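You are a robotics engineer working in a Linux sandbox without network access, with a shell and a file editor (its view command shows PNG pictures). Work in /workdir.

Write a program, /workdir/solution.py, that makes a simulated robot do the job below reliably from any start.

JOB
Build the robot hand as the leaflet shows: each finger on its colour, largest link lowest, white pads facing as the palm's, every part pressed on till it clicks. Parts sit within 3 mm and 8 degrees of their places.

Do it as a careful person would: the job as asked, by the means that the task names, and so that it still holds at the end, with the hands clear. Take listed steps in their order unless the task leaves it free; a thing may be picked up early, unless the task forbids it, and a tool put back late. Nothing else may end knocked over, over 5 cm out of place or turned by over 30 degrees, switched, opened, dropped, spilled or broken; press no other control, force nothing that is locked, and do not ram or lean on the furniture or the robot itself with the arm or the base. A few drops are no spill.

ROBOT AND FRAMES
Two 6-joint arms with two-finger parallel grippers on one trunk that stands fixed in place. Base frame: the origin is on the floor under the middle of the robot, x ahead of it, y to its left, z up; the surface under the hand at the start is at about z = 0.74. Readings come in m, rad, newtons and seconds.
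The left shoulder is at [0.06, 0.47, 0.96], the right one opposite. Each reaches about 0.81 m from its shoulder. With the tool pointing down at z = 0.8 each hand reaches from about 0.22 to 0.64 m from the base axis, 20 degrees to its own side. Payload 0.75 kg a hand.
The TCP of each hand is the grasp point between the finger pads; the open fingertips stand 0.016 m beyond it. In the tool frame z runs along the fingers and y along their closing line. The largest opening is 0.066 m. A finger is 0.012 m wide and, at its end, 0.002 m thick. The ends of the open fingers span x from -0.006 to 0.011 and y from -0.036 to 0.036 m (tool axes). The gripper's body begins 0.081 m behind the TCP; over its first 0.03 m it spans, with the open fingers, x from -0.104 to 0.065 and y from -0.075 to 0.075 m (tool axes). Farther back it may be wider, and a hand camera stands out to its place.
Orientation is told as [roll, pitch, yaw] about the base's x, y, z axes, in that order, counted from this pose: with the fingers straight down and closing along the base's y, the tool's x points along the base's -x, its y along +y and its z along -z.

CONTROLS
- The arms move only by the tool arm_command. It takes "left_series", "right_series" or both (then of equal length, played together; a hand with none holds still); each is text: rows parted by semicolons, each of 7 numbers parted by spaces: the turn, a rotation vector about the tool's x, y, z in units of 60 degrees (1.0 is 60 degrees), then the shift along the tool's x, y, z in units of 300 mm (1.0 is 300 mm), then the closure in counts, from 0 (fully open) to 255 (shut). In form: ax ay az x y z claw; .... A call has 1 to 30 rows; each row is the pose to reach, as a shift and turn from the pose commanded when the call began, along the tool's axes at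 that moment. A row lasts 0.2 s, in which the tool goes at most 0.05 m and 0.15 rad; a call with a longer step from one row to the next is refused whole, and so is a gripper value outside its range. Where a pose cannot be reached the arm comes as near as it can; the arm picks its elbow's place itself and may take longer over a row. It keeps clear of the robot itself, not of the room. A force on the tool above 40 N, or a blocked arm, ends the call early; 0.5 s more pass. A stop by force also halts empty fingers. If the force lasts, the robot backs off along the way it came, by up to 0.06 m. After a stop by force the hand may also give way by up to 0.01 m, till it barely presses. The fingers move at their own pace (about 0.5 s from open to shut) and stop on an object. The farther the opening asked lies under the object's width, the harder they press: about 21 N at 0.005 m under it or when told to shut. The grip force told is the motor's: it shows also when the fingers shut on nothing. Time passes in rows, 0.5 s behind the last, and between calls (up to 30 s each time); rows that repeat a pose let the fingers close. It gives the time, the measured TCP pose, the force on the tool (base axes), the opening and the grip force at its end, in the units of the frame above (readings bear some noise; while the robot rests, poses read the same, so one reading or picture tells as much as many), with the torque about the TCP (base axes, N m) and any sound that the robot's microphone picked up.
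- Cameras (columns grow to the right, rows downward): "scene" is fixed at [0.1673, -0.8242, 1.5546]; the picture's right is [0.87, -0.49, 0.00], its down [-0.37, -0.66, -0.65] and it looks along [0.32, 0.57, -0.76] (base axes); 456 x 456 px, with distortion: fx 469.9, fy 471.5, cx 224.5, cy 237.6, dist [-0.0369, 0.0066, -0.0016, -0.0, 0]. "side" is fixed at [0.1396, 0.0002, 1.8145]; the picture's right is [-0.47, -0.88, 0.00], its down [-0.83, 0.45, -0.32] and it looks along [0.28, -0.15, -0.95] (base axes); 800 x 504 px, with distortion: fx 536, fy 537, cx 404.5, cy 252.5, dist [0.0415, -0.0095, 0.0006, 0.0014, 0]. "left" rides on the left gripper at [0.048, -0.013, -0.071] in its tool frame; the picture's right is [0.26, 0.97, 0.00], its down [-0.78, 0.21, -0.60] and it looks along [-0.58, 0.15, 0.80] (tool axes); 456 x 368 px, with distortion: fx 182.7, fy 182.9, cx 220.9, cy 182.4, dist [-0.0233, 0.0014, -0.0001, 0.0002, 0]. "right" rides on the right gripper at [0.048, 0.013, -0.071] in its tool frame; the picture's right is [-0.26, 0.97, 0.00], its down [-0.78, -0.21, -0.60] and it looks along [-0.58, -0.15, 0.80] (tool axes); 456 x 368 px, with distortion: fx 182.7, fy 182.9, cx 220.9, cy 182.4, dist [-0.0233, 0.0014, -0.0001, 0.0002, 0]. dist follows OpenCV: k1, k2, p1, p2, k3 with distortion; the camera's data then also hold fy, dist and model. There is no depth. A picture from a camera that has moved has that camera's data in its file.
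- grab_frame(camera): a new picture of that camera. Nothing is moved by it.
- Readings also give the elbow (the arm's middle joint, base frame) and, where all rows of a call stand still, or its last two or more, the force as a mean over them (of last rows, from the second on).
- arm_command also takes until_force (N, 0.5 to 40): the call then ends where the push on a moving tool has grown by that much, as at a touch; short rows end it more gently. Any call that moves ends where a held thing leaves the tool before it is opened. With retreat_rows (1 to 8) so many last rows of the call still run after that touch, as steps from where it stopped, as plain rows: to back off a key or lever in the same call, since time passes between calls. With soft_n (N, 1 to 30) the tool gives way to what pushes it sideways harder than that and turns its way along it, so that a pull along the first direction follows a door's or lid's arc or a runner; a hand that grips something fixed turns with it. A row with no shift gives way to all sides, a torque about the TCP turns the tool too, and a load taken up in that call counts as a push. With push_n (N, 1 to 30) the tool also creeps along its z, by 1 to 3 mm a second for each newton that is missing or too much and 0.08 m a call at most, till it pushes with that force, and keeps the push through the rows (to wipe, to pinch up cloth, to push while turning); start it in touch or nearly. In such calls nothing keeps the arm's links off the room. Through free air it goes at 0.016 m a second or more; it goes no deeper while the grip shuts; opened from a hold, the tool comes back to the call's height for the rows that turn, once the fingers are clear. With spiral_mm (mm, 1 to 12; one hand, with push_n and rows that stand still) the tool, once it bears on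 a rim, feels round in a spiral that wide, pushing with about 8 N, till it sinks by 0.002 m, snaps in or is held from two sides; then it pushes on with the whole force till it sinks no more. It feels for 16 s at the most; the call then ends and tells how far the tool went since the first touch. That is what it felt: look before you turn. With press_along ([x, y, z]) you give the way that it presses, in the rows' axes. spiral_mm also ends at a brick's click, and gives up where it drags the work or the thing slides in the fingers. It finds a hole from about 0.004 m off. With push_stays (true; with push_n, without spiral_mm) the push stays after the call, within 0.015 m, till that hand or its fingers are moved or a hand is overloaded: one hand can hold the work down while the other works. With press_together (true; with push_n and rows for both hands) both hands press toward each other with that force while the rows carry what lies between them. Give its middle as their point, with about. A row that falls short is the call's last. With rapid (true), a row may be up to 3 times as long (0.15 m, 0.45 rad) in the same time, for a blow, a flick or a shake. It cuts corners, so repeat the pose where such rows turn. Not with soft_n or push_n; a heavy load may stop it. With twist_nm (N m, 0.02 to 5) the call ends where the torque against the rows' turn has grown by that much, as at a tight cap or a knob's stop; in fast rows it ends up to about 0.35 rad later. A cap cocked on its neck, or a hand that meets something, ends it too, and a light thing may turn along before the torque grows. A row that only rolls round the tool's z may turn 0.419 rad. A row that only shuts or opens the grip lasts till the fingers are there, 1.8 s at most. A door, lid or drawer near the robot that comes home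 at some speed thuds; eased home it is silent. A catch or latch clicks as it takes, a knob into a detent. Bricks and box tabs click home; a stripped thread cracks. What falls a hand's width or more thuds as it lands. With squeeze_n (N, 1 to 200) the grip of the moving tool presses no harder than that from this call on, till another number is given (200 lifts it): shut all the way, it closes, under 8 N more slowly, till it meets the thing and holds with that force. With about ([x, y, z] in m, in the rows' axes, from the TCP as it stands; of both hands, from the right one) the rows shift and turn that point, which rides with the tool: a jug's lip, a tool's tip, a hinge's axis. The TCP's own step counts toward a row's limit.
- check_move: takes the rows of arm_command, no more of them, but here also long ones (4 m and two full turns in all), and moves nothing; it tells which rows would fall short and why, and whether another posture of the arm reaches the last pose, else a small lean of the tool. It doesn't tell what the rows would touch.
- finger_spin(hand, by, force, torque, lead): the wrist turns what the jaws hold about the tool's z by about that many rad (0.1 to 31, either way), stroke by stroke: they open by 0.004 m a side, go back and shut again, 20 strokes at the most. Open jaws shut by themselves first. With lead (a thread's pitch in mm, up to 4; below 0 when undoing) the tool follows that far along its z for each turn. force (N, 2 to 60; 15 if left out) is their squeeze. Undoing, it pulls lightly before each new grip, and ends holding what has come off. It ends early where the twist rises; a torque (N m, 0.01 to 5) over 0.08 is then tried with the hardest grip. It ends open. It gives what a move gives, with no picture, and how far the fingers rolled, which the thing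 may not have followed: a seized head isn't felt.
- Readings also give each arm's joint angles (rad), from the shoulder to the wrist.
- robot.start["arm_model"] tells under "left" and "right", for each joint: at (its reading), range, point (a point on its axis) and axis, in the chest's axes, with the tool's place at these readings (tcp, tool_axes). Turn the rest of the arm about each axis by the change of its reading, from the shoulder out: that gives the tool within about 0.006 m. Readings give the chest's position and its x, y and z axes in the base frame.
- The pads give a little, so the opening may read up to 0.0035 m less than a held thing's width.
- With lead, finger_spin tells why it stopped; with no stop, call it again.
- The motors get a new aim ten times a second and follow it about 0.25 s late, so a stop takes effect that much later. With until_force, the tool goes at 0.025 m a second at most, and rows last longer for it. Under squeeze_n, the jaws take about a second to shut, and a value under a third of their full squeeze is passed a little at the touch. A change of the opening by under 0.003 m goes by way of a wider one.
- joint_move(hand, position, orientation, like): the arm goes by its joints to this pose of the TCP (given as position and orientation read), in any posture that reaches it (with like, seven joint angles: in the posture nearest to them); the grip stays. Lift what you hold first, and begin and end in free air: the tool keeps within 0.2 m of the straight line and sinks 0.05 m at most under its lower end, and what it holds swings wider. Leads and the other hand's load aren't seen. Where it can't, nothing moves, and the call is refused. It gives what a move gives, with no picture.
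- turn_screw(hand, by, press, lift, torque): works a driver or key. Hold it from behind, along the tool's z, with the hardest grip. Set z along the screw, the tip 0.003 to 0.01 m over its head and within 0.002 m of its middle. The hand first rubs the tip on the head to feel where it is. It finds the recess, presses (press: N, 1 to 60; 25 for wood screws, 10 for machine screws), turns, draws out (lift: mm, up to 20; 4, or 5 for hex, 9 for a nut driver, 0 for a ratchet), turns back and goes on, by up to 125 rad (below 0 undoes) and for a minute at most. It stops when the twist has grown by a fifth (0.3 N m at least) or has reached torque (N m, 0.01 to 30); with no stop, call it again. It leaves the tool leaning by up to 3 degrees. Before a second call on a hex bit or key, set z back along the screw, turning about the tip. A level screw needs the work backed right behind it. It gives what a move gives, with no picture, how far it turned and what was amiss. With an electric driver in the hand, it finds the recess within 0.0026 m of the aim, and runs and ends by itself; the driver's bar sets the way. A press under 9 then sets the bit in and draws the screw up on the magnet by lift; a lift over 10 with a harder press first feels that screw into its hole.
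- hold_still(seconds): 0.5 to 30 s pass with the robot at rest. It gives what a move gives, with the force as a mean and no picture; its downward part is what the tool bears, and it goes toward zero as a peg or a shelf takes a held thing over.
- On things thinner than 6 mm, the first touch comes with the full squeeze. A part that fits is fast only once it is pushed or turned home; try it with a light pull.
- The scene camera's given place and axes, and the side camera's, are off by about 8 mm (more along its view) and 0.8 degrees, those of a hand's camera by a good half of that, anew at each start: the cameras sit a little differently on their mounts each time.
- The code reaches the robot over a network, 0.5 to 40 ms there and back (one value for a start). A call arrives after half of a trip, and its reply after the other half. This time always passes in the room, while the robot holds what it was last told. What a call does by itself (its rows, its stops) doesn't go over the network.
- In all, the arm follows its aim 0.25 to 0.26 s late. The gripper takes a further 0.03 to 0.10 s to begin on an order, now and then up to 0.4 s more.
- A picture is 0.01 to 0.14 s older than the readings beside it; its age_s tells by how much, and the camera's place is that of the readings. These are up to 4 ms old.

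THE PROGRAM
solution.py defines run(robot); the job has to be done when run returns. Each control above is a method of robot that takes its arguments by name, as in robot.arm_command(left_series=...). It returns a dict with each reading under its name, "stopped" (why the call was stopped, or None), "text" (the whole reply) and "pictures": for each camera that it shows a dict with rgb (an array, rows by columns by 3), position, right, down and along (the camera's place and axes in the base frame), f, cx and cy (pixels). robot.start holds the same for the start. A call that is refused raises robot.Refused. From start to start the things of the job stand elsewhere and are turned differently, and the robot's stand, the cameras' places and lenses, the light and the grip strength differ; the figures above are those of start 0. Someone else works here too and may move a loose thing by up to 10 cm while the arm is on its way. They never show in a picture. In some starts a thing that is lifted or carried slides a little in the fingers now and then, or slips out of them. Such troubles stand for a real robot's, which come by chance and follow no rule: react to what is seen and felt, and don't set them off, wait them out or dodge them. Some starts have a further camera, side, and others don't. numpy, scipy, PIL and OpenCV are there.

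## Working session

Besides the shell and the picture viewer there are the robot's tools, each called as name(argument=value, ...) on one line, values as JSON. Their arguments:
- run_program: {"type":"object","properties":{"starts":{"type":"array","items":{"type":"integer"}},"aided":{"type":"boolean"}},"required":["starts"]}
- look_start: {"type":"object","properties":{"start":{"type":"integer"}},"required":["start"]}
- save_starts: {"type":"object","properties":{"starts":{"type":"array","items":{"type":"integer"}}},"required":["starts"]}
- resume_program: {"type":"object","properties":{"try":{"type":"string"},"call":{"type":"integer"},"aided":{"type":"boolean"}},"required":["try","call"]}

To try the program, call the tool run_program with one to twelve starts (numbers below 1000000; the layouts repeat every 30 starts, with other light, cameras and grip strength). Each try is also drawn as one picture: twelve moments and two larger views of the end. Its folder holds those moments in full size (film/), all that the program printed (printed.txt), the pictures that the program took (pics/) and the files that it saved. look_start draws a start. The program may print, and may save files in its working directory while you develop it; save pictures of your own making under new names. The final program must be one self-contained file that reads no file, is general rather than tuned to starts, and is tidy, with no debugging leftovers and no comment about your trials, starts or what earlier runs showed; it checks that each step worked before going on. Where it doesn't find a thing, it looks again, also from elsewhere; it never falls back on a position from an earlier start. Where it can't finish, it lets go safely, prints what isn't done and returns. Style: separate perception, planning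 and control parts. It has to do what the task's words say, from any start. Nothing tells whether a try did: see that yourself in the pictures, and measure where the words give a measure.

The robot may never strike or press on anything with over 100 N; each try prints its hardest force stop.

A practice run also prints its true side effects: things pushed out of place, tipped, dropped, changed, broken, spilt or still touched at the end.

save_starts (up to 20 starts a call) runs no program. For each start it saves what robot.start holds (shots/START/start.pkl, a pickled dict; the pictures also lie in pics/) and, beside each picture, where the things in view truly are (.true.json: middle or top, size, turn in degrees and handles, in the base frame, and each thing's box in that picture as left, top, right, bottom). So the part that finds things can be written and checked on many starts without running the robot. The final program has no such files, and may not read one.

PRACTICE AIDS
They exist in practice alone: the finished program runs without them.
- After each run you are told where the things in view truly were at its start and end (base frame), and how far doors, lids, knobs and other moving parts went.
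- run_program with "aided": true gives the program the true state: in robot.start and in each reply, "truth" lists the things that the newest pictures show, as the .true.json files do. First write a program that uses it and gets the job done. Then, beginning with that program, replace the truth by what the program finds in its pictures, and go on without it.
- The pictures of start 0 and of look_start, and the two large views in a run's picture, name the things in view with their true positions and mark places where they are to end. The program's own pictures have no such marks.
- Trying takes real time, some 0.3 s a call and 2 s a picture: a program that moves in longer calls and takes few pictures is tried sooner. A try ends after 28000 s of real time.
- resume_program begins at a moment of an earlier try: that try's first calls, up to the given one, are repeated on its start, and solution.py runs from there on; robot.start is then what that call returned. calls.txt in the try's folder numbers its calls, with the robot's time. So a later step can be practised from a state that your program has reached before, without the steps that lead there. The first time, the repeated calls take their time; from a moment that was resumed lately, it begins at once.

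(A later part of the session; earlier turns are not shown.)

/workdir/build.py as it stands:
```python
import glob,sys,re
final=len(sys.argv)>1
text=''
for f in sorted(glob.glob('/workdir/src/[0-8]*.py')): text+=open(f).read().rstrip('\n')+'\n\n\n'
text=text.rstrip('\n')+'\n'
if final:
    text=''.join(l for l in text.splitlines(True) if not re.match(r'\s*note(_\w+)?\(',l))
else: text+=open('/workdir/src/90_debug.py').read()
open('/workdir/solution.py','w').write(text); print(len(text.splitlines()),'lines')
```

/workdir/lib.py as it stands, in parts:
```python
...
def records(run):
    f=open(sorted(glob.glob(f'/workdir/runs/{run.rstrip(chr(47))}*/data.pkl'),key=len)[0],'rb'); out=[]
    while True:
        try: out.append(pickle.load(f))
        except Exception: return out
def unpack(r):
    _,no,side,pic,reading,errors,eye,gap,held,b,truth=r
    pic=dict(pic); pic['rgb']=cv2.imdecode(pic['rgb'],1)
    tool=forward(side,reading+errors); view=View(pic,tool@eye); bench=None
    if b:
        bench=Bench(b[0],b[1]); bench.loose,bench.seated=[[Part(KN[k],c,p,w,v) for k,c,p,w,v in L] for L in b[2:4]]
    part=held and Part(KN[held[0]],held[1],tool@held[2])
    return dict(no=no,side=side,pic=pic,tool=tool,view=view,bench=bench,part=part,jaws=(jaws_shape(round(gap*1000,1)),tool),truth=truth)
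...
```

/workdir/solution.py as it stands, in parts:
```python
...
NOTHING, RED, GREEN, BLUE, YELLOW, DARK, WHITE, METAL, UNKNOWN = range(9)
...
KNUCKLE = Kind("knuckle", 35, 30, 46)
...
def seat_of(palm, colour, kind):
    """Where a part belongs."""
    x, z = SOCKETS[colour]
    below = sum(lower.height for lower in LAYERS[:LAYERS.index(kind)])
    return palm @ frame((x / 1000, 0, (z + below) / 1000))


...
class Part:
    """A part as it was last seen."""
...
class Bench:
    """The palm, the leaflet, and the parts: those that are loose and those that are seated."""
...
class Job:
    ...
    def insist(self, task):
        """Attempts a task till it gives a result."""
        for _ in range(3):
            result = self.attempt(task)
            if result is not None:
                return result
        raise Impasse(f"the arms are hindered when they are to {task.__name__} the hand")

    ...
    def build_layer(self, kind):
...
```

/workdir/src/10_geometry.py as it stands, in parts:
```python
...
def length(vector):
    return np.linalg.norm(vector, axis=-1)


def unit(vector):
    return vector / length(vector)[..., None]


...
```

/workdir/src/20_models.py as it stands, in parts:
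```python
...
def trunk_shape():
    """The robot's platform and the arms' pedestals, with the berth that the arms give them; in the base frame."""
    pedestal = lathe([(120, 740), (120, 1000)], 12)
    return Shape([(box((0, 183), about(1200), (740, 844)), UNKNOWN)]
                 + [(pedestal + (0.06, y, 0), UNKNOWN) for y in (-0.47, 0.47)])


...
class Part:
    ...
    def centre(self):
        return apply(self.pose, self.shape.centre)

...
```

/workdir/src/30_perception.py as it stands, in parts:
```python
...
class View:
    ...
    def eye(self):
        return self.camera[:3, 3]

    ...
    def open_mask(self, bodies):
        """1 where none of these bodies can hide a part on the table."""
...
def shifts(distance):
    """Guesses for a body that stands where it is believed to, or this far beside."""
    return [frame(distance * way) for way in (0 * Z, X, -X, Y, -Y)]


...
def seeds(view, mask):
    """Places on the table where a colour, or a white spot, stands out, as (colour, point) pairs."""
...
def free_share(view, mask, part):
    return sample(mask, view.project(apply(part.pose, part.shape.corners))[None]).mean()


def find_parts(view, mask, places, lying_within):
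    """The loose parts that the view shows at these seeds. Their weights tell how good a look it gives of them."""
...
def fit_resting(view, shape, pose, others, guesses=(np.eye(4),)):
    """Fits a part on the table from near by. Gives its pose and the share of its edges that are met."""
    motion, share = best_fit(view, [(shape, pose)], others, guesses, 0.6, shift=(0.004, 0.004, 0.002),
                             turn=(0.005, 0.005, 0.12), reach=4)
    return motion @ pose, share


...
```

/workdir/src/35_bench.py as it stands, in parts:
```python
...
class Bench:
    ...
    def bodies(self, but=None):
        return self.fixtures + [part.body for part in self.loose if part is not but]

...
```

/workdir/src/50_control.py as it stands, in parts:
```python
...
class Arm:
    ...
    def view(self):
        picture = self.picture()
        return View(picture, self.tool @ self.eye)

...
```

```bash
cd /workdir; sed -n '/^def seeds/,$p' src/30_perception.py | head -230
```

```text
def seeds(view, mask):
    """Places on the table where a colour, or a white spot, stands out, as (colour, point) pairs."""
    cell = 0.004
    steps = np.arange(-SIGHT_RANGE, SIGHT_RANGE, cell, dtype=np.float32)
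    points = np.dstack([*np.meshgrid(steps + view.eye[0], steps + view.eye[1]),
                        np.full((len(steps),) * 2, TABLE + SIGHT_HEIGHT)])
    pixels, sight = view.project(points).astype(np.float32), points - view.eye
    distance = length(sight)
    usable = (sample(mask, pixels) > 0.9) & (distance < SIGHT_RANGE) & (sight[..., 2] < -0.4 * distance)

    def blurred(image, width):
        return cv2.GaussianBlur(image, (0, 0), width / cell)

    maps = {colour: blurred(sample(view.shares[colour] * mask, pixels), 0.009) - 0.15 for colour in COLOURS}
    light = sample(view.light, pixels)
    grey = usable * sample(view.shares[WHITE], pixels) + 1e-6
    around = blurred(light * grey, 0.018) / blurred(grey, 0.018)
    maps[WHITE] = blurred(grey * (light / (around + 1e-6) - 1), 0.005) - 0.06
    return [(colour, point) for colour, peaks in maps.items()
            for point in points[usable & (peaks > 0) & (peaks == cv2.dilate(peaks, np.ones((5, 5))))]]


def rests_of(colour):
    return range(2 if colour == WHITE else len(RESTS))


def recognise(view, mask, colour, point, rests):
    """The part that best explains the picture near the point, and how much it explains."""
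    cells = to_cells(seen(view, mask, colour, window(view.eye, point, TEMPLATE_CELLS + SHIFT_CELLS)))
    size = 2 * TEMPLATE_CELLS + 1
    shifted = np.lib.stride_tricks.sliding_window_view(cells, (size, size), (0, 1))
    shifted = np.moveaxis(shifted, 2, 0).reshape(3, -1, size * size)
    paint, grey = shifted[:2] * shifted[2]
    sight = point - view.eye
    slope, distance = round(np.arccos(-unit(sight)[2]) / SLOPE_STEP), round(np.log(length(sight)) / RANGE_STEP)
    found = []
    for kind in [FINGERTIP] if colour == WHITE else LINKS:
        for rest in rests:
            looks = templates(kind, rest, slope, distance).astype(np.float32)
            its_paint, its_grey = looks[..., :2].T.copy()
            gains = 2 * (paint @ its_paint + grey @ its_grey) - shifted[2] @ (its_paint ** 2 + its_grey ** 2)
            gains *= 1 if rest == 0 else LYING_ODDS
            shift, step = np.unravel_index(gains.argmax(), gains.shape)
            found.append((gains.max(), kind, rest, shift, step, looks[step], gains.max(0)))
    gain, kind, rest, shift, step, look, by_turn = max(found, key=lambda match: match[0])
    rotation = turned(Z * (heading(sight) + step * 2 * np.pi / TURN_STEPS)) @ RESTS[rest]
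    height = apply(resting(kind, rotation, point), part_shape(kind, RED).centre)[2]
    aim = to_cells(window(view.eye, point, SHIFT_CELLS)).reshape(-1, 3)[shift]
    part = Part(kind, colour, resting(kind, rotation, view.at_height(unit(aim - view.eye), height)))
    part.weight = likeness(*[cells.reshape(size, size, 3) for cells in (shifted[:, shift].T, look)])
    if kind is not FINGERTIP and rest == 0:
        part.votes = np.roll(by_turn, 1 - step).reshape(4, -1)[:, :3].max(1) - gain
    return gain, part


def free_share(view, mask, part):
    return sample(mask, view.project(apply(part.pose, part.shape.corners))[None]).mean()


def find_parts(view, mask, places, lying_within):
    """The loose parts that the view shows at these seeds. Their weights tell how good a look it gives of them."""
    matches = [recognise(view, mask, colour, point, [0]) for colour, point in places]
    for i, (colour, point) in enumerate(places):
        if matches[i][1].weight < 0.88 and length(point - view.eye) < lying_within:
            matches[i] = recognise(view, mask, colour, point, rests_of(colour))
    parts = []
    for _, part in sorted(matches, key=lambda match: -match[0]):
        if part.weight > 0.68 and all(length((part.centre - other.centre)[:2]) > 0.022 for other in parts):
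            parts.append(part)
    for part in parts:
        part.weight = part.weight ** 4 * (0.1 + free_share(view, mask, part) ** 6) / length(part.centre - view.eye) ** 2
        part.votes *= min(part.weight / 20, 1)
    return parts


def is_gone(view, mask, part):
    """Whether the view shows nothing like the part where it should be."""
    points = window(view.eye, part.centre, TEMPLATE_CELLS)
    return likeness(seen(view, mask, part.colour, points), drawn(part.kind, part.pose, view.eye, points)) < 0.35


def quarter_turned(pose, quarters):
    return pose @ frame(rotation=turned(Z * quarters * np.pi / 2))


def fit_resting(view, shape, pose, others, guesses=(np.eye(4),)):
    """Fits a part on the table from near by. Gives its pose and the share of its edges that are met."""
    motion, share = best_fit(view, [(shape, pose)], others, guesses, 0.6, shift=(0.004, 0.004, 0.002),
                             turn=(0.005, 0.005, 0.12), reach=4)
    return motion @ pose, share


def weigh(view, mask, part, options):
    """How much of the picture round a part each option explains; an option is a kind and a pose."""
    points = window(view.eye, part.centre, TEMPLATE_CELLS + 3)
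    evidence = seen(view, mask, part.colour, points)
    return np.array([explained(evidence, drawn(kind, pose, view.eye, points)) / 4 for kind, pose in options])


def examine(view, mask, part, others):
    """Fits a part from near by, in the quarter turn that all looks so far speak for. Gives the share of edges met."""
    fits = [fit_resting(view, part.shape, part.pose, others, shifts(0.005))]
    if part.upright and part.kind is not FINGERTIP:
        fits += [fit_resting(view, part.shape, quarter_turned(fits[0][0], turn), others) for turn in (1, 2, 3)]
        gains = weigh(view, mask, part, [(part.kind, pose) for pose, _ in fits])
        note("examine", str(part), part.votes, gains - gains.max(), np.array([100 * f[1] for f in fits]))
        votes = np.maximum(part.votes, -50) + np.maximum(gains - gains.max(), -40)
        fits, part.votes = fits[votes.argmax():], np.roll(votes - votes.max(), -votes.argmax())
    part.pose, share = fits[0]
    return share


def identify(looks, part):
    """Settles what a part is and how it rests, from close looks: (view, open mask, other bodies) triples."""
    options = [part] + [recognise(view, mask, part.colour, part.centre, [rest])[1]
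                        for view, mask, _ in looks for rest in rests_of(part.colour)]
    gains, shares = np.zeros((2, len(options)))
    for view, mask, others in looks:
        poses, its_shares = zip(*[fit_resting(view, *option.body, others, shifts(0.004)) for option in options])
        fits = [(option.kind, pose) for option, pose in zip(options, poses)]
        gains, shares = gains + weigh(view, mask, part, fits), shares + its_shares
    note("identify", [o.kind.name[:2] for o in options], gains, 50 * shares)
    part.kind, part.pose = fits[(gains * shares ** (2 if part.kind is FINGERTIP else 1)).argmax()]
    part.votes, part.doubtful, part.studied = np.zeros(4), False, True
    for view, mask, others in looks:
        examine(view, mask, part, others)


# ---- The part in the hand --------------------------------------------------------------------------------------------

SHRINK = 0.001      # so much farther off than it is does a held link seem, for its rounded edges


def slides(tool, pose):
    """Ways in which a held part may have shifted since it had this pose, the smallest first."""
    pinch, y, z = apply(tool, PINCH), tool[:3, 1], tool[:3, 2]
    face = max([*pose[:3, :3].T, *-pose[:3, :3].T], key=lambda normal: normal @ y)
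    squared = turned_about(pinch, np.cross(face, y))
    down = unit(y[2] * y - Z + 1e-6 * z)
    ways = sorted(itertools.product((0, 1, -1), (0, 1, -1, 2, 3)), key=length)
    return [np.eye(4)] + [frame(0.006 * (aside * np.cross(down, y) + sunk * down)) @ squared for aside, sunk in ways]


def find_in_hand(view, jaws, body, others, askew):
    """The pose of the part between the jaws, and the share of its edges that are met.

    A swing about the closing line shows but faintly, so it is believed only if it meets clearly more edges.
    """
    def fitted(guesses, swing):
        return best_fit(view, [body], [jaws] + others, guesses, 0.75, shift=(0.003, 0.0007, 0.003),
                        turn=(wobble, swing, wobble), reach=6, axes=tool[:3, :3], pivot=apply(tool, PINCH))

    (shape, pose), tool, wobble = body, jaws[1], 0.1 if askew else 0.02
    motion, share = unswung, _ = fitted(slides(tool, pose), 0.03)
    for swing in (0, 0.25, -0.25, 0.5, -0.5):
        if share < 0.9:
            guess = turned_about(apply(unswung @ pose, shape.centre), swing * tool[:3, 1]) @ unswung
            swung, its_share = fitted([fitted([guess], 0.3)[0]], 0.3)
            if its_share > share + (0.1 if motion is unswung else 0.02):
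                motion, share = swung, its_share
    shrink = SHRINK if shape.stuff[0] in COLOURS else 0
    return frame(shrink * unit(view.eye - apply(pose, shape.centre))) @ motion @ pose, share
```

```bash
cd /workdir; python build.py; cat >> solution.py <<'EOF'
_binit = Bench.__init__
def _binit2(self, palm, leaflet):
    _binit(self, palm, leaflet); self.tumbled = True
    self.seated.append(Part(KNUCKLE, YELLOW, seat_of(palm, YELLOW, KNUCKLE)))
Bench.__init__ = _binit2
STEPS_PER_LAYER = 22
def _b(self):
    self.insist(self.survey); self.build_layer(KNUCKLE)
Job.build = _b
EOF
```

```text
2323 lines
```

resume_program(try="032_start520", call=140, aided=true)

```text
start 520: the program ran to its end; ended at 830 s after 227 calls; force stops 0; side effects: none; picture: runs/033_start520/film.png
truly, at the start (base frame, m): red knuckle middle [0.34, -0.342, 0.768], turned -71.0 degrees; red long link middle [0.281, -0.432, 0.763], turned -122.0 degrees; red short link middle [0.511, -0.222, 0.758], turned 157.0 degrees; fingertip middle [0.47, -0.142, 0.755], turned 172.0 degrees; green knuckle middle [0.315, 0.154, 0.768], turned 130.0 degrees; green long link middle [0.39, -0.638, 0.763], turned -81.0 degrees; green short link middle [0.362, -0.013, 0.758], turned 74.0 degrees; fingertip middle [0.436, -0.469, 0.755], turned 173.0 degrees; blue knuckle middle [0.218, -0.598, 0.768], turned -130.0 degrees; blue long link middle [0.487, -0.295, 0.763], turned -81.0 degrees; blue short link middle [0.387, 0.066, 0.758], turned -80.0 degrees; fingertip middle [0.302, -0.058, 0.755], turned 32.0 degrees; yellow knuckle middle [0.508, -0.047, 0.768], turned -51.0 degrees; yellow long link middle [0.457, -0.361, 0.763], turned -162.0 degrees; yellow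 short link middle [0.209, -0.194, 0.758], turned 130.0 degrees; fingertip middle [0.299, 0.22, 0.755], turned 95.0 degrees
truly, at the end (base frame, m): red knuckle middle [0.378, -0.108, 0.864], turned -90.0 degrees; red long link middle [0.281, -0.432, 0.763], turned -122.0 degrees; red short link middle [0.511, -0.222, 0.758], turned 157.0 degrees; fingertip middle [0.47, -0.142, 0.755], turned 172.0 degrees; green knuckle middle [0.378, -0.16, 0.864], turned -90.0 degrees; green long link middle [0.39, -0.638, 0.763], turned -81.0 degrees; green short link middle [0.362, -0.013, 0.758], turned 74.0 degrees; fingertip middle [0.436, -0.469, 0.755], turned 173.0 degrees; blue knuckle middle [0.378, -0.212, 0.863], turned -90.0 degrees; blue long link middle [0.494, -0.297, 0.763], turned -82.0 degrees; blue short link middle [0.387, 0.066, 0.758], turned -80.0 degrees; fingertip middle [0.302, -0.058, 0.755], turned 32.0 degrees; yellow knuckle middle [0.378, -0.268, 0.821], turned -89.0 degrees; yellow long link middle [0.535, -0.388, 0.754], turned -76.0 degrees; yellow short link middle [0.266, -0.241, 0.758], turned -91.0 degrees; fingertip middle [0.299, 0.22, 0.755], turned 95.0 degrees
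The hand is built.
```

```bash
cd /workdir; cp backup/final_a.py solution.py; grep -E "STEP|MISHAP|retry|replanned|room|doubt|gone|END|studied|BENCH|identify" runs/033_start520/log.txt | cut -c1-330
```

```text
 555 519.4 c71 p31 BENCH survey leaflet (array([ 634.5, -310.3]), -14) green knuckle [314. 158.] w8; blue long link [ 492. -293.] w7; red short link [ 514. -221.] w10; blue short link [390.  66.] w13; green short link [365. -10.] w18; fingertip [ 471. -139.] w13; fingertip [303. -56.] w18; yellow short link [ 268. -240.] w16; re
 574 532.0 c76 p33 identify ['kn', 'kn', 'kn', 'kn', 'lo', 'lo', 'kn', 'kn', 'kn', 'kn', 'lo'] [1140.9 1140.8  753.6  793.   333.2  445.4 1141.1  681.4  775.1  718.6  482.5] [83.2 83.2 19.6 12.7 19.7 18.7 85.7 19.5 22.2 14.7 18.3]
 574 532.0 c76 p33 studied green knuckle [321.1 151.1 767.6] True [  0. -80. -80. -80.]
 590 542.1 c81 p35 identify ['lo', 'lo', 'kn', 'kn', 'kn', 'kn', 'lo', 'kn', 'kn', 'kn', 'kn'] [697.5 696.6 619.5 622.  584.4 441.1 697.6 542.2 633.7 547.3 569. ] [92.2 91.4 31.7 29.4 19.4 12.2 89.8 29.4 36.  34.2 26.6]
 590 542.1 c81 p35 studied blue long link [ 491.7 -295.   762.7] True [  0.  -80.  -54.5 -80. ]
 610 556.1 c85 p37 identify ['sh', 'sh', 'sh', 'sh', 'sh', 'sh', 'sh', 'sh', 'sh', 'sh', 'sh'] [563.  563.3 482.1 527.7 512.1 484.8 533.1 497.1 527.7 514.5 491.1] [98.  95.8 73.9 83.1 69.3 60.4 86.2 74.9 83.1 58.6 65.9]
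 610 556.1 c85 p37 studied red short link [ 514.3 -221.2  759. ] True [  0.  -46.9 -27.4 -27.8]
 628 567.1 c89 p39 identify ['sh', 'sh', 'sh', 'sh', 'sh', 'sh', 'sh', 'sh', 'sh', 'sh', 'sh'] [447.9 448.  392.8 413.3 397.2 367.1 422.8 384.5 410.4 372.5 336.1] [95.8 96.4 70.5 79.8 64.6 51.4 95.3 77.7 80.9 72.7 53.2]
 628 567.1 c89 p39 studied blue short link [389.   66.7 759.6] True [  0.  -40.8 -24.8 -35.3]
 644 580.6 c94 p41 identify ['sh', 'sh', 'sh', 'sh', 'sh', 'sh', 'sh', 'sh', 'sh', 'sh', 'sh'] [481.4 481.  413.3 444.  401.7 400.1 481.3 414.  443.8 415.1 415.4] [96.9 96.9 45.7 75.2 66.5 60.2 97.  65.4 74.6 63.2 56.3]
 644 580.6 c94 p41 studied green short link [364.5 -16.8 756.7] True [  0.  -39.5 -31.1 -39. ]
 659 592.3 c99 p43 identify ['fi', 'fi', 'fi', 'fi', 'fi'] [55.7 55.7 35.5 55.9 40.6] [90.4 89.3 53.2 91.6 50.8]
 659 592.3 c99 p43 studied fingertip [ 473.4 -139.8  754.7] True [0. 0. 0. 0.]
 682 606.4 c108 p47 identify ['fi', 'fi', 'fi', 'fi', 'fi'] [79.2 80.1 62.1 79.2 53.7] [77.7 77.4 62.6 75.6 48.3]
 682 606.4 c108 p47 studied fingertip [305.9 -59.  754.1] True [0. 0. 0. 0.]
 696 616.6 c113 p49 identify ['sh', 'sh', 'sh', 'sh', 'sh', 'sh', 'sh', 'sh', 'sh', 'sh', 'sh'] [479.6 480.1 441.  396.8 440.5 389.5 479.6 439.8 427.7 429.8 387.6] [99.1 99.3 87.7 76.8 73.9 57.  99.1 87.1 85.9 68.6 59.1]
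 696 616.6 c113 p49 studied yellow short link [ 269.  -242.5  757.1] True [  0.  -20.1 -12.1 -28.1]
 708 624.3 c117 p51 identify ['kn', 'kn', 'kn', 'kn', 'lo', 'kn', 'kn', 'kn', 'kn', 'lo', 'lo'] [1180.5 1180.5  816.1  748.5  373.   525.7 1180.3  772.8  803.1  324.8  469.7] [95.5 95.5 35.6 31.  36.1 27.9 95.7 29.8 36.1 31.8 37.3]
 708 624.3 c117 p51 studied red knuckle [ 343.3 -342.3  767.9] True [  0.  -80.  -60.4 -80. ]
 719 632.3 c121 p53 identify ['lo', 'lo', 'sh', 'sh', 'lo', 'sh', 'lo', 'lo', 'lo', 'lo', 'sh'] [696.7 696.2 195.7 289.9 440.7 179.  696.7 497.9 447.2 440.9 255.6] [90.9 91.7 20.9 29.4 28.6 25.2 91.  39.4 38.2 38.8 19.4]
 719 632.3 c121 p53 studied red long link [ 284.  -432.6  763.4] True [  0.  -80.  -73.6 -80. ]
 729 638.4 c125 p55 identify ['fi', 'fi', 'fi', 'fi', 'fi'] [64.4 64.1 57.9 63.2 23.3] [67.6 85.6 42.9 85.7 66.2]
 729 638.4 c125 p55 studied fingertip [ 441.1 -470.1  754.8] True [0. 0. 0. 0.]
 746 647.1 c129 p57 identify ['kn', 'kn', 'kn', 'kn', 'kn', 'kn', 'kn', 'kn', 'kn', 'kn', 'kn'] [1165.8  537.2  374.6  305.9  491.7 1166.2  310.2  454.6  370.8  655.7 1165.7] [89.6 18.6  9.2  9.3 13.6 89.6 11.4 17.4 14.7 44.3 89.6]
 746 647.1 c129 p57 studied blue knuckle [ 494.3 -345.9  759.5] False [0. 0. 0. 0.]
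 762 655.0 c133 p59 identify ['lo', 'lo', 'lo', 'lo', 'kn', 'lo', 'lo', 'lo', 'lo', 'lo', 'lo'] [1054.8  820.2  988.2 1054.2  663.1  744.9  799.1  968.4 1053.5  743.1  739.1] [86.6 29.4 63.5 85.7 15.9 47.8 16.  49.5 85.4 28.8 45. ]
 762 655.0 c133 p59 studied yellow long link [ 540.9 -385.6  755. ] False [0. 0. 0. 0.]
 782 665.7 c138 p61 identify ['fi', 'fi', 'fi', 'fi', 'fi'] [47.7 47.5 43.7 47.5 41. ] [66.6 68.3 43.7 68.6 49.1]
 782 665.7 c138 p61 studied fingertip [301.4 219.8 755.1] True [0. 0. 0. 0.]
 799 676.4 c143 p63 identify ['lo', 'lo', 'lo', 'lo', 'lo', 'lo', 'lo', 'lo', 'lo', 'lo', 'lo'] [605.9 606.5 317.5 274.1 210.5 289.5 605.5 269.8 377.5 362.8 321.6] [95.8 96.3 19.2 25.5 21.6 33.5 97.  41.7 49.6 46.1 32.7]
 799 676.4 c143 p63 studied green long link [ 395.  -635.7  763.2] True [  0. -80. -80. -80.]
 799 676.4 c143 p63 room blue knuckle [ 494.3 -345.9  759.5] inf 18.21
 818 687.6 c146 p64 STEP blue knuckle right relay cost 11.2 face -104 tilt 47 h 31 [ 492.4 -345.4  760.2] ASKEW [0.91, -0.23, 0.34] LYING [0. 0. 0. 0.]
 850 706.8 c154 p65 replanned (False, np.float64(3.078671736914812))
 886 727.4 c165 p68 identify ['lo', 'lo', 'lo', 'lo', 'lo', 'lo', 'lo', 'lo', 'lo', 'lo', 'lo'] [1159.3  889.3 1093.4 1159.3  926.3  820.1  901.9 1095.5 1159.3  936.2  815.5] [87.2 31.8 63.5 87.6 33.7 45.  41.6 64.1 86.7 39.5 45.7]
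 886 727.4 c165 p68 studied yellow long link [ 540.2 -389.   753.8] False [0. 0. 0. 0.]
 894 732.2 c167 p69 STEP blue knuckle right final cost -0.5 face -180 tilt -0 h 27 [ 429.5 -359.5  767.9]  upright [  0.  -90.  -35.1 -90. ]
 947 764.0 c187 p71 STEP green knuckle left final cost 2.0 face -180 tilt 42 h 27 [318.1 153.8 767.4]  upright [  0.  -90.  -62.5 -90. ]
1016 804.1 c210 p73 STEP red knuckle right final cost -0.3 face 0 tilt -0 h 27 [ 343.3 -341.8  767.8]  upright [  0. -90. -90. -90.]
1055 826.1 c226 p74 BENCH knuckle leaflet (array([ 634.5, -310.3]), -14) blue long link [ 496. -297.] w23; red short link [ 513. -220.] w15; blue short link [392.  66.] w21; green short link [367. -14.] w13; fingertip [ 473. -140.] w22; fingertip [306. -59.] w12; yellow short link [ 269. -242.] w25; red long link [ 287. -432.] w
1059 829.9 c227 p74 END cpu 80
```

```bash
cd /workdir; ls runs/*/data.pkl | wc -l; for f in runs/0{2,3}*/log.txt; do grep -E "STEP|doubt|studied" $f | awk -v f=$f '{ if ($0 ~ /doubt/ && $0 ~ / True (True|False) /) {print f; print "   " prev; print "   " $0; n=1} else if (n==1) {print "   " $0; n=0}; prev=$0 }' | cut -c1-150; done | head -80; cat lib.py; sed -n 1,80p t94.py
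```

```text
89
runs/020_start9/log.txt
   2887 1650.9 c765 p123 studied fingertip [ 299.9 -153.6  754.9] True [0. 0. 0. 0.]
   2899 1663.3 c768 p124 doubt fingertip True False 0.54
   2917 1678.4 c773 p126 studied fingertip [ 327.3 -148.2  755.6] True [0. 0. 0. 0.]
runs/026_start347/log.txt
   1063 579.9 c266 p56 STEP yellow short link right relay cost 6.9 face -76 tilt -33 h 17 [198.4 -13.7 757.6] ASKEW [0.97, 0.24, 0.0] upright [  0.  -
   1170 635.5 c282 p59 doubt fingertip True False 0.57
   1198 647.1 c287 p61 studied fingertip [567.9 -90.3 755.1] True [0. 0. 0. 0.]
import glob,os,pickle
def note(*a): pass
note_leans=note_picture=note_move=note_goal=note_state=note_step=note_bench=note_in_hand=note_calibration=note
for _f in sorted(glob.glob('/workdir/src/[0-8]*.py')): exec(compile(open(_f).read(),_f,'exec'))
KN={k.name:k for k in LAYERS}; NAMES={v:k for k,v in COLOURS.items()}
def records(run):
    f=open(sorted(glob.glob(f'/workdir/runs/{run.rstrip(chr(47))}*/data.pkl'),key=len)[0],'rb'); out=[]
    while True:
        try: out.append(pickle.load(f))
        except Exception: return out
def unpack(r):
    _,no,side,pic,reading,errors,eye,gap,held,b,truth=r
    pic=dict(pic); pic['rgb']=cv2.imdecode(pic['rgb'],1)
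    tool=forward(side,reading+errors); view=View(pic,tool@eye); bench=None
    if b:
        bench=Bench(b[0],b[1]); bench.loose,bench.seated=[[Part(KN[k],c,p,w,v) for k,c,p,w,v in L] for L in b[2:4]]
    part=held and Part(KN[held[0]],held[1],tool@held[2])
    return dict(no=no,side=side,pic=pic,tool=tool,view=view,bench=bench,part=part,jaws=(jaws_shape(round(gap*1000,1)),tool),truth=truth)
def draw(view,bodies,scale=2,others=[]):
    img=cv2.resize(np.clip(view.image*150,0,255).astype(np.uint8)[...,::-1].copy(),None,fx=scale,fy=scale,interpolation=cv2.INTER_CUBIC)
    for shape,pose in bodies:
        pts,_=outline(view,shape,pose); s=pts-view.eye
        pts=pts[cast(list(bodies)+others,view.eye,unit(s))[0]>length(s)-3e-4]
        for u,v in (view.project(pts)+0.5)*scale-0.5:
            if 0<=u<img.shape[1]-1 and 0<=v<img.shape[0]-1: img[int(round(v)),int(round(u))]=(255,0,255)
    return img
def camera_of(picture):
    axes = np.column_stack([picture["right"], picture["down"], picture["along"]])
    return frame(picture["position"], Rotation.from_matrix(axes).as_matrix())
# synthetic layouts through the job's own order of work, with an ideal executor
from t28 import *
LF=pickle.load(open('leaflets.pkl','rb'))
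W=[world(s) for s in range(30)]
pool=np.vstack([apply(inverse(palm),[p.centre for p in P]) for palm,P in W])
def layout(seed):
    rng=np.random.default_rng(seed); a,b=rng.integers(30,size=2)
    palm=W[a][0]; leaf=palm@inverse(W[b][0])@LF[b]; P=[]
    po,lo=Obstacles([(palm_shape(),palm)]).tree,Obstacles([(leaflet_shape(),leaf)]).tree
    for q in W[0][1]:
        while True:
            c=apply(palm,pool[rng.integers(len(pool))]+(*rng.normal(0,0.02,2),0))
            p=Part(q.kind,q.colour,resting(q.kind,turned(Z*rng.uniform(0,7)),c),20.,studied=True); l=apply(inverse(palm),c)
            if c[0]<0.225 or l[1]<-0.19 or min(length((c-x)[:2]) for x in SHOULDERS.values())>0.72: continue
            if palm_shape().clearance(apply(inverse(palm),p.cloud)).min()<0.002 or leaflet_shape().clearance(apply(inverse(leaf),p.cloud)).min()<0.02: continue
            if apply(inverse(leaf),c)[0]>0 and abs(apply(inverse(leaf),c)[1])<0.25: continue
            if P and Obstacles([o.body for o in P]).tree.query(p.cloud)[0].min()<0.018: continue
            P.append(p); break
    return palm,leaf,P
class FakeArm:
    def __init__(s,side): s.side=side; s.joints=PARKED[side]; s.part=None
class Sim(Job):
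    def __init__(s,palm,leaf,P):
        s.arms={k:FakeArm(k) for k in SIDES}; s.bench=Bench(palm,leaf); s.bench.loose=P; s.setbacks=collections.Counter(); s.jostled=False; s.out=''; s.worst=0
    def calibrate(s): s.out+=' |'
    def study(s,p): p.studied=True; p.doubtful=False
    def search(s,*a): pass
    def carry(s,p,c,st,later=None):
        s.out+=' %s%.0f%s%s'%(st.grasp.side[0].upper() if st.final else st.grasp.side[0],np.degrees(np.arccos(-st.grasp.tool[2,2])),'' if st.grasp.square else '*','' if st.final else '>')
        if st.cost>9: s.out+='(%.0f)'%st.cost
        p.pose=st.target
        if st.final: s.bench.loose.remove(p); s.bench.seated.append(p)
def sim(seed):
    t0=time.time(); J=Sim(*layout(seed)); res='ok'
    try:
        for k in LAYERS: J.build_layer(k)
    except Impasse as e:
        res='FAIL %s '%e+' '.join('%s %s'%(p,(1000*p.centre[:2]).round()) for p in J.bench.loose if p.hopeless)+' palm %s leaf %s'%(1000*J.bench.palm[:2,3],1000*J.bench.leaflet[:2,3])
    print(seed,res,'t%.0f'%(time.time()-t0),J.out,flush=True)
if __name__=='__main__':
    for s in range(int(sys.argv[1]),int(sys.argv[2])): sim(s)
```

```bash
cd /workdir; sed -n '1,68p;318,412p' src/30_perception.py; grep -n "def way" -A8 src/40_planning.py
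```

```text
# ======================================================================================================================
# Perception
# ======================================================================================================================

CHROMA = np.array([[1, -0.5, -0.5], [-0.5, 1, -0.5], [-0.5, -0.5, 1], [0.5, 0.5, -1]], np.float32)
GAMMA = 1.5


class View:
    """A white-balanced picture with its camera.

    shares tells how much of each pixel is of each stuff. Edges are sought in the signals, which are about linear in
    the light: signal 0 is the brightness, signals 1 to 4 are the colours.
    """

    def __init__(self, picture, camera):
        self.camera = camera
        self.focal = np.array([picture["f"], picture.get("fy", picture["f"])])
        self.middle = np.array([picture["cx"], picture["cy"]])
        self.distortion = np.array(picture.get("dist", np.zeros(5)), float)
        image = picture["rgb"].astype(np.float32)
        plain = image[::3, ::3].reshape(-1, 3)
        plain = plain[(plain.min(1) > 45) & (plain.max(1) < 245)]
        image /= np.median(plain / plain.mean(1, keepdims=True), 0) * np.median(plain.mean(1))
        chroma = image @ CHROMA.T
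        self.image, self.light, self.size = image, image.mean(2), np.array(image.shape[1::-1])
        self.signals = [image ** GAMMA @ weights for weights in (np.full(3, 1 / 3, np.float32), *CHROMA)]
        strength = np.clip((chroma.max(2) / np.maximum(image.max(2), 0.25) - 0.22) / 0.2, 0, 1)
        self.shares = {colour: strength * (chroma.argmax(2) == colour - 1) for colour in COLOURS}
        self.shares[DARK] = (1 - strength) * np.clip((0.62 - self.light) / 0.25, 0, 1)
        self.shares[WHITE] = 1 - strength - self.shares[DARK]

    @property
    def eye(self):
        return self.camera[:3, 3]

    def project(self, points):
        """Pixels of points in the base frame; points behind or far beside the camera land outside the picture."""
        local = (points - self.eye) @ self.camera[:3, :3]
        depth = np.maximum(local[..., 2], np.maximum(length(local[..., :2]) / 2.2, 1e-9))
        x, y = local[..., 0] / depth, local[..., 1] / depth
        k1, k2, p1, p2, k3 = self.distortion
        r = x * x + y * y
        gain = 1 + r * (k1 + r * (k2 + r * k3))
        bent = [x * gain + 2 * p1 * x * y + p2 * (r + 2 * x * x), y * gain + p1 * (r + 2 * y * y) + 2 * p2 * x * y]
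        return np.stack(bent, -1) * self.focal + self.middle

    def rays(self, pixels):
        matrix = np.array([[self.focal[0], 0, self.middle[0]], [0, self.focal[1], self.middle[1]], [0, 0, 1]])
        flat = cv2.undistortPoints(np.asarray(pixels, float).reshape(-1, 1, 2), matrix, self.distortion).reshape(-1, 2)
        return unit(np.column_stack([flat, np.ones(len(flat))])) @ self.camera[:3, :3].T

    def inside(self, pixels, margin=1):
        return ((pixels >= margin) & (pixels <= self.size - 1 - margin)).all(-1)

    def at_height(self, rays, height):
        return self.eye + rays * ((height - self.eye[2]) / np.minimum(rays[..., 2:], -0.05))

    def open_mask(self, bodies):
        """1 where none of these bodies can hide a part on the table."""
        columns, rows = np.meshgrid(*[np.arange(1.5, n, 4) for n in self.size])
        rays = self.rays(np.dstack([columns, rows]))
        distance, stuff = cast(bodies, self.eye, rays)
        hides = (stuff == UNKNOWN) | (self.eye[2] + rays[:, 2] * np.minimum(distance, 9) > TABLE + 0.02) & (stuff > 0)
        mask = cv2.resize(1 - hides.reshape(rows.shape).astype(np.float32), None, fx=4, fy=4)
        return (mask[:self.size[1], :self.size[0]] > 0.9).astype(np.float32)



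# ---- Loose parts -----------------------------------------------------------------------------------------------------

CELL, TEMPLATE_CELLS, SHIFT_CELLS = 0.002, 19, 7
TURN_STEPS, SLOPE_STEP, RANGE_STEP = 24, 7.5 * DEGREE, 0.35
SIGHT_HEIGHT, SIGHT_RANGE, LYING_ODDS = 0.02, 0.56, 0.92
PAINTS = {RED: (1.03, 0.35, 0.3), GREEN: (0.28, 0.74, 0.35), BLUE: (0.33, 0.57, 1.08), YELLOW: (1.27, 1.03, 0.22)}
# Paint and grey of each stuff, on a flank and on top; the table's grey is 1.
SHADES = {RED: ((0.53, 0.07), (0.9, 0.12)), DARK: ((0.02, 0.27), (0.04, 0.36)), WHITE: ((0, 0.74), (0.05, 1.0)),
          METAL: ((0.22, 0.45), (0, 1.3))}


def window(eye, point, cells):
    """A square of points round this one, four to a cell, that faces the eye and stands upright in its sight."""
    along = unit(point - eye)
    across = unit(np.cross(along, Z) - 1e-9 * Y)
    steps = (np.arange(4 * cells + 2) - 2 * cells - 0.5) * CELL / 2
    return point + steps[None, :, None] * across + steps[:, None, None] * np.cross(along, across)


def to_cells(image):
    return cv2.resize(image.astype(np.float32), None, fx=0.5, fy=0.5, interpolation=cv2.INTER_AREA)


def drawn(kind, pose, eye, points):
    """How a part would look in a window. For each point: paint, grey less the table's, and nearness to the part."""
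    shape, rays = part_shape(kind, RED), unit(points - eye).reshape(-1, 3)
    centre = apply(pose, shape.centre)
    depth, stuff = shape.cast(pose, eye, rays)
    look = np.zeros((len(rays), 3), np.float32)
    if centre[2] < TABLE + 0.035:
        ground = eye + rays * (TABLE - eye[2]) / np.minimum(rays[:, 2:], -0.05)
        look[:, 1] = -0.38 * np.exp(-(length((ground - centre)[:, :2]) / (kind.width / 1000)) ** 2)
    hit = stuff > 0
    surface = eye + rays[hit] * depth[hit, None]
    up = shape.normals(apply(inverse(pose), surface)) @ pose[2, :3]
    if kind is FINGERTIP:
        look[hit, 1] = 0.4 * up + 24 * (surface[:, 2] - centre[2]) - 0.24
    else:
        shades = np.array([SHADES.get(made_of, SHADES[RED]) for made_of in range(UNKNOWN)])
        flank, top = shades[stuff[hit]].swapaxes(0, 1)
        look[hit, :2] = flank + up[:, None] * (top - flank) - (0, 1)
    look[hit, 2] = 1
    look = look.reshape(points.shape)
    look[..., 2] = cv2.dilate(look[..., 2], cv2.getStructuringElement(cv2.MORPH_ELLIPSE, (19, 19)))
    return cv2.GaussianBlur(look, (0, 0), 4 * length(centre - eye))


def seen(view, mask, colour, points):
    """What the picture has in a window. For each point: paint, grey less the table's, and how much it counts."""
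    pixels = view.project(points).astype(np.float32)
    image, weight = sample(view.image, pixels, cv2.INTER_CUBIC), sample(mask, pixels)
    foreign = sum(sample(view.shares[other], pixels) for other in COLOURS if other != colour)
    plain = weight * sample(view.shares[WHITE], pixels) > 0.8
    image /= np.percentile(image[plain].mean(1), 65) if plain.sum() > 200 else 1
    if colour == WHITE:
        return np.dstack([0.6 * foreign, (image.mean(2) - 1) * (1 - foreign), weight])
    amounts = image @ np.linalg.pinv([PAINTS[colour], np.ones(3)]) - (0, 1)
    return np.dstack([amounts * (1 - foreign[..., None]), weight * (1 - 0.7 * foreign)])


def explained(evidence, look):
    """By how much a look brings down the squared error of the evidence."""
    return (evidence[..., 2:] * look[..., :2] * (2 * evidence[..., :2] - look[..., :2])).sum()


def likeness(evidence, look):
    """How alike evidence and look are round the part, a slope of the light apart: 1 at best."""
    root = np.sqrt(evidence[..., 2] * look[..., 2]).reshape(-1, 1)
    slopes = np.column_stack([np.ones(len(root)), np.indices(look.shape[:2]).reshape(2, -1).T]) * root
    both = np.dstack([evidence[..., :2], look[..., :2]]).reshape(-1, 4) * root
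    found, due = np.split(both - slopes @ np.linalg.lstsq(slopes, both, rcond=None)[0], 2, axis=1)
    spread = max(np.sqrt((found ** 2).sum() * (due ** 2).sum()), 0.7 * (due ** 2).sum(), 1e-9)
    return (found * due).sum() / spread * np.sqrt((root ** 2).sum() / look[..., 2].sum())


@functools.cache
def templates(kind, rest, slope_step, range_step):
    """A resting part as drawn for each turn step, seen along x and downward at this slope and range."""
    along = np.sin(slope_step * SLOPE_STEP) * X - np.cos(slope_step * SLOPE_STEP) * Z
    point = Z * (TABLE + SIGHT_HEIGHT)
    eye = point - along * np.exp(range_step * RANGE_STEP)
    looks = []
    for step in range(1 if kind is FINGERTIP and rest == 0 else TURN_STEPS):
        rotation = turned(Z * step * 2 * np.pi / TURN_STEPS) @ RESTS[rest]
        height = apply(resting(kind, rotation, point), part_shape(kind, RED).centre)[2]
        pose = resting(kind, rotation, point + along * (height - point[2]) / along[2])
        looks.append(to_cells(drawn(kind, pose, eye, window(eye, point, TEMPLATE_CELLS))))
    return np.array(looks, np.float16).reshape(len(looks), -1, 3)


def seeds(view, mask):
    """Places on the table where a colour, or a white spot, stands out, as (colour, point) pairs."""
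    cell = 0.004
    steps = np.arange(-SIGHT_RANGE, SIGHT_RANGE, cell, dtype=np.float32)
```

```bash
cd /workdir; cat > t98.py <<'EOF'
from lib import *
import sys
runs=sorted(os.path.basename(os.path.dirname(f)) for f in glob.glob('runs/0[23]*/data.pkl'))
for run in runs[int(sys.argv[1])::2]:
    for r in records(run+'/'):
        if r[0]!='pic' or not r[9]: continue
        if not any(p[2][2,2]<0.9 and p[3]>3 for p in r[9][2]): continue
        u=unpack(r); b=u['bench']; view=u['view']
        hand=[u['jaws']]+([u['part'].body] if u['part'] else [])
        mask=view.open_mask(hand+b.fixtures+[(trunk_shape(),np.eye(4))])
        for k in b.loose:
            if k.upright or length(k.centre-view.eye)>0.36 or free_share(view,mask,k)<0.7: continue
            places=[(c,p) for c,p in seeds(view,mask) if length(p-k.centre)<0.07]+[(k.colour,k.centre)]
            found=find_parts(view,mask,places,0.36)
            f=min(found,key=lambda p:length((p.centre-k.centre)[:2]),default=None)
            _,share=fit_resting(view,*k.body,hand+b.bodies(but=k),shifts(0.005))
            tr=[t for t in (u['truth'] or []) if t['name']==str(k)]
            td=min([length(np.array(t['centre'])[:2]-k.centre[:2]) for t in tr],default=9)
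            print(run,'p%d'%u['no'],k,'w%.0f'%k.weight,'range %.0f'%(1000*length(k.centre-view.eye)),'share %.2f'%share,'true off %.0f'%(1000*td),'|',f and '%s up%d w%.0f flat %.0f across %.0f'%(f,f.upright,f.weight,1000*length((f.centre-k.centre)[:2]),1000*length(np.cross(f.centre-k.centre,unit(k.centre-view.eye)))),flush=True)
EOF
export OMP_NUM_THREADS=1; (python t98.py 0 > o1.txt 2>&1 &  python t98.py 1 > o2.txt 2>&1; wait); cat o1.txt o2.txt | wc -l; cat o1.txt o2.txt | awk '{for(i=1;i<=NF;i++) if($i=="flat" && $(i+1)>=9) print}' | head -70; tail -3 o1.txt
```

```text
157
020_start2 p45 yellow knuckle w22 range 267 share 0.24 true off 16 | yellow knuckle up0 w1 flat 35 across 35
020_start2 p71 fingertip w4 range 357 share 0.47 true off 99 | fingertip up0 w4 flat 9 across 8
020_start2 p79 fingertip w4 range 350 share 0.47 true off 110 | fingertip up0 w5 flat 9 across 8
020_start2 p86 fingertip w5 range 347 share 0.51 true off 109 | fingertip up1 w1 flat 11 across 3
023_start302 p34 yellow long link w12 range 148 share 0.85 true off 4 | yellow long link up1 w24 flat 13 across 4
023_start302 p40 yellow long link w6 range 105 share 0.90 true off 4 | yellow long link up1 w30 flat 19 across 2
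020_start9 p119 fingertip w17 range 132 share 0.66 true off 3 | fingertip up1 w18 flat 31 across 31
020_start9 p125 fingertip w23 range 131 share 0.98 true off 1 | fingertip up1 w17 flat 33 across 33
020_start9 p127 fingertip w11 range 166 share 0.81 true off 1 | fingertip up1 w15 flat 35 across 27
026_start347 p61 fingertip w29 range 243 share 0.60 true off 6 | fingertip up0 w14 flat 10 across 10
028_start370 p83 green short link w46 range 137 share 0.89 true off 3 | green long link up1 w24 flat 17 across 2
028_start370 p87 green short link w39 range 139 share 0.85 true off 2 | green long link up1 w20 flat 19 across 4
033_start520 p35 yellow long link w13 range 269 share 0.97 true off 5 | yellow short link up1 w3 flat 13 across 11
033_start520 p37 yellow long link w13 range 293 share 1.00 true off 5 | blue knuckle up0 w5 flat 60 across 33
033_start520 p57 yellow long link w23 range 201 share 0.95 true off 6 | yellow short link up1 w3 flat 9 across 8
033_start520 p64 yellow long link w29 range 152 share 0.88 true off 6 | yellow long link up1 w27 flat 15 across 4
028_start365 p46 blue knuckle w12 range 152 share 0.92 true off 9 | blue knuckle up0 w31 flat 0 across 0
028_start365 p47 blue knuckle w29 range 148 share 0.82 true off 8 | blue knuckle up0 w28 flat 2 across 2
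028_start365 p48 blue knuckle w8 range 174 share 0.85 true off 10 | blue knuckle up0 w27 flat 3 across 3
```

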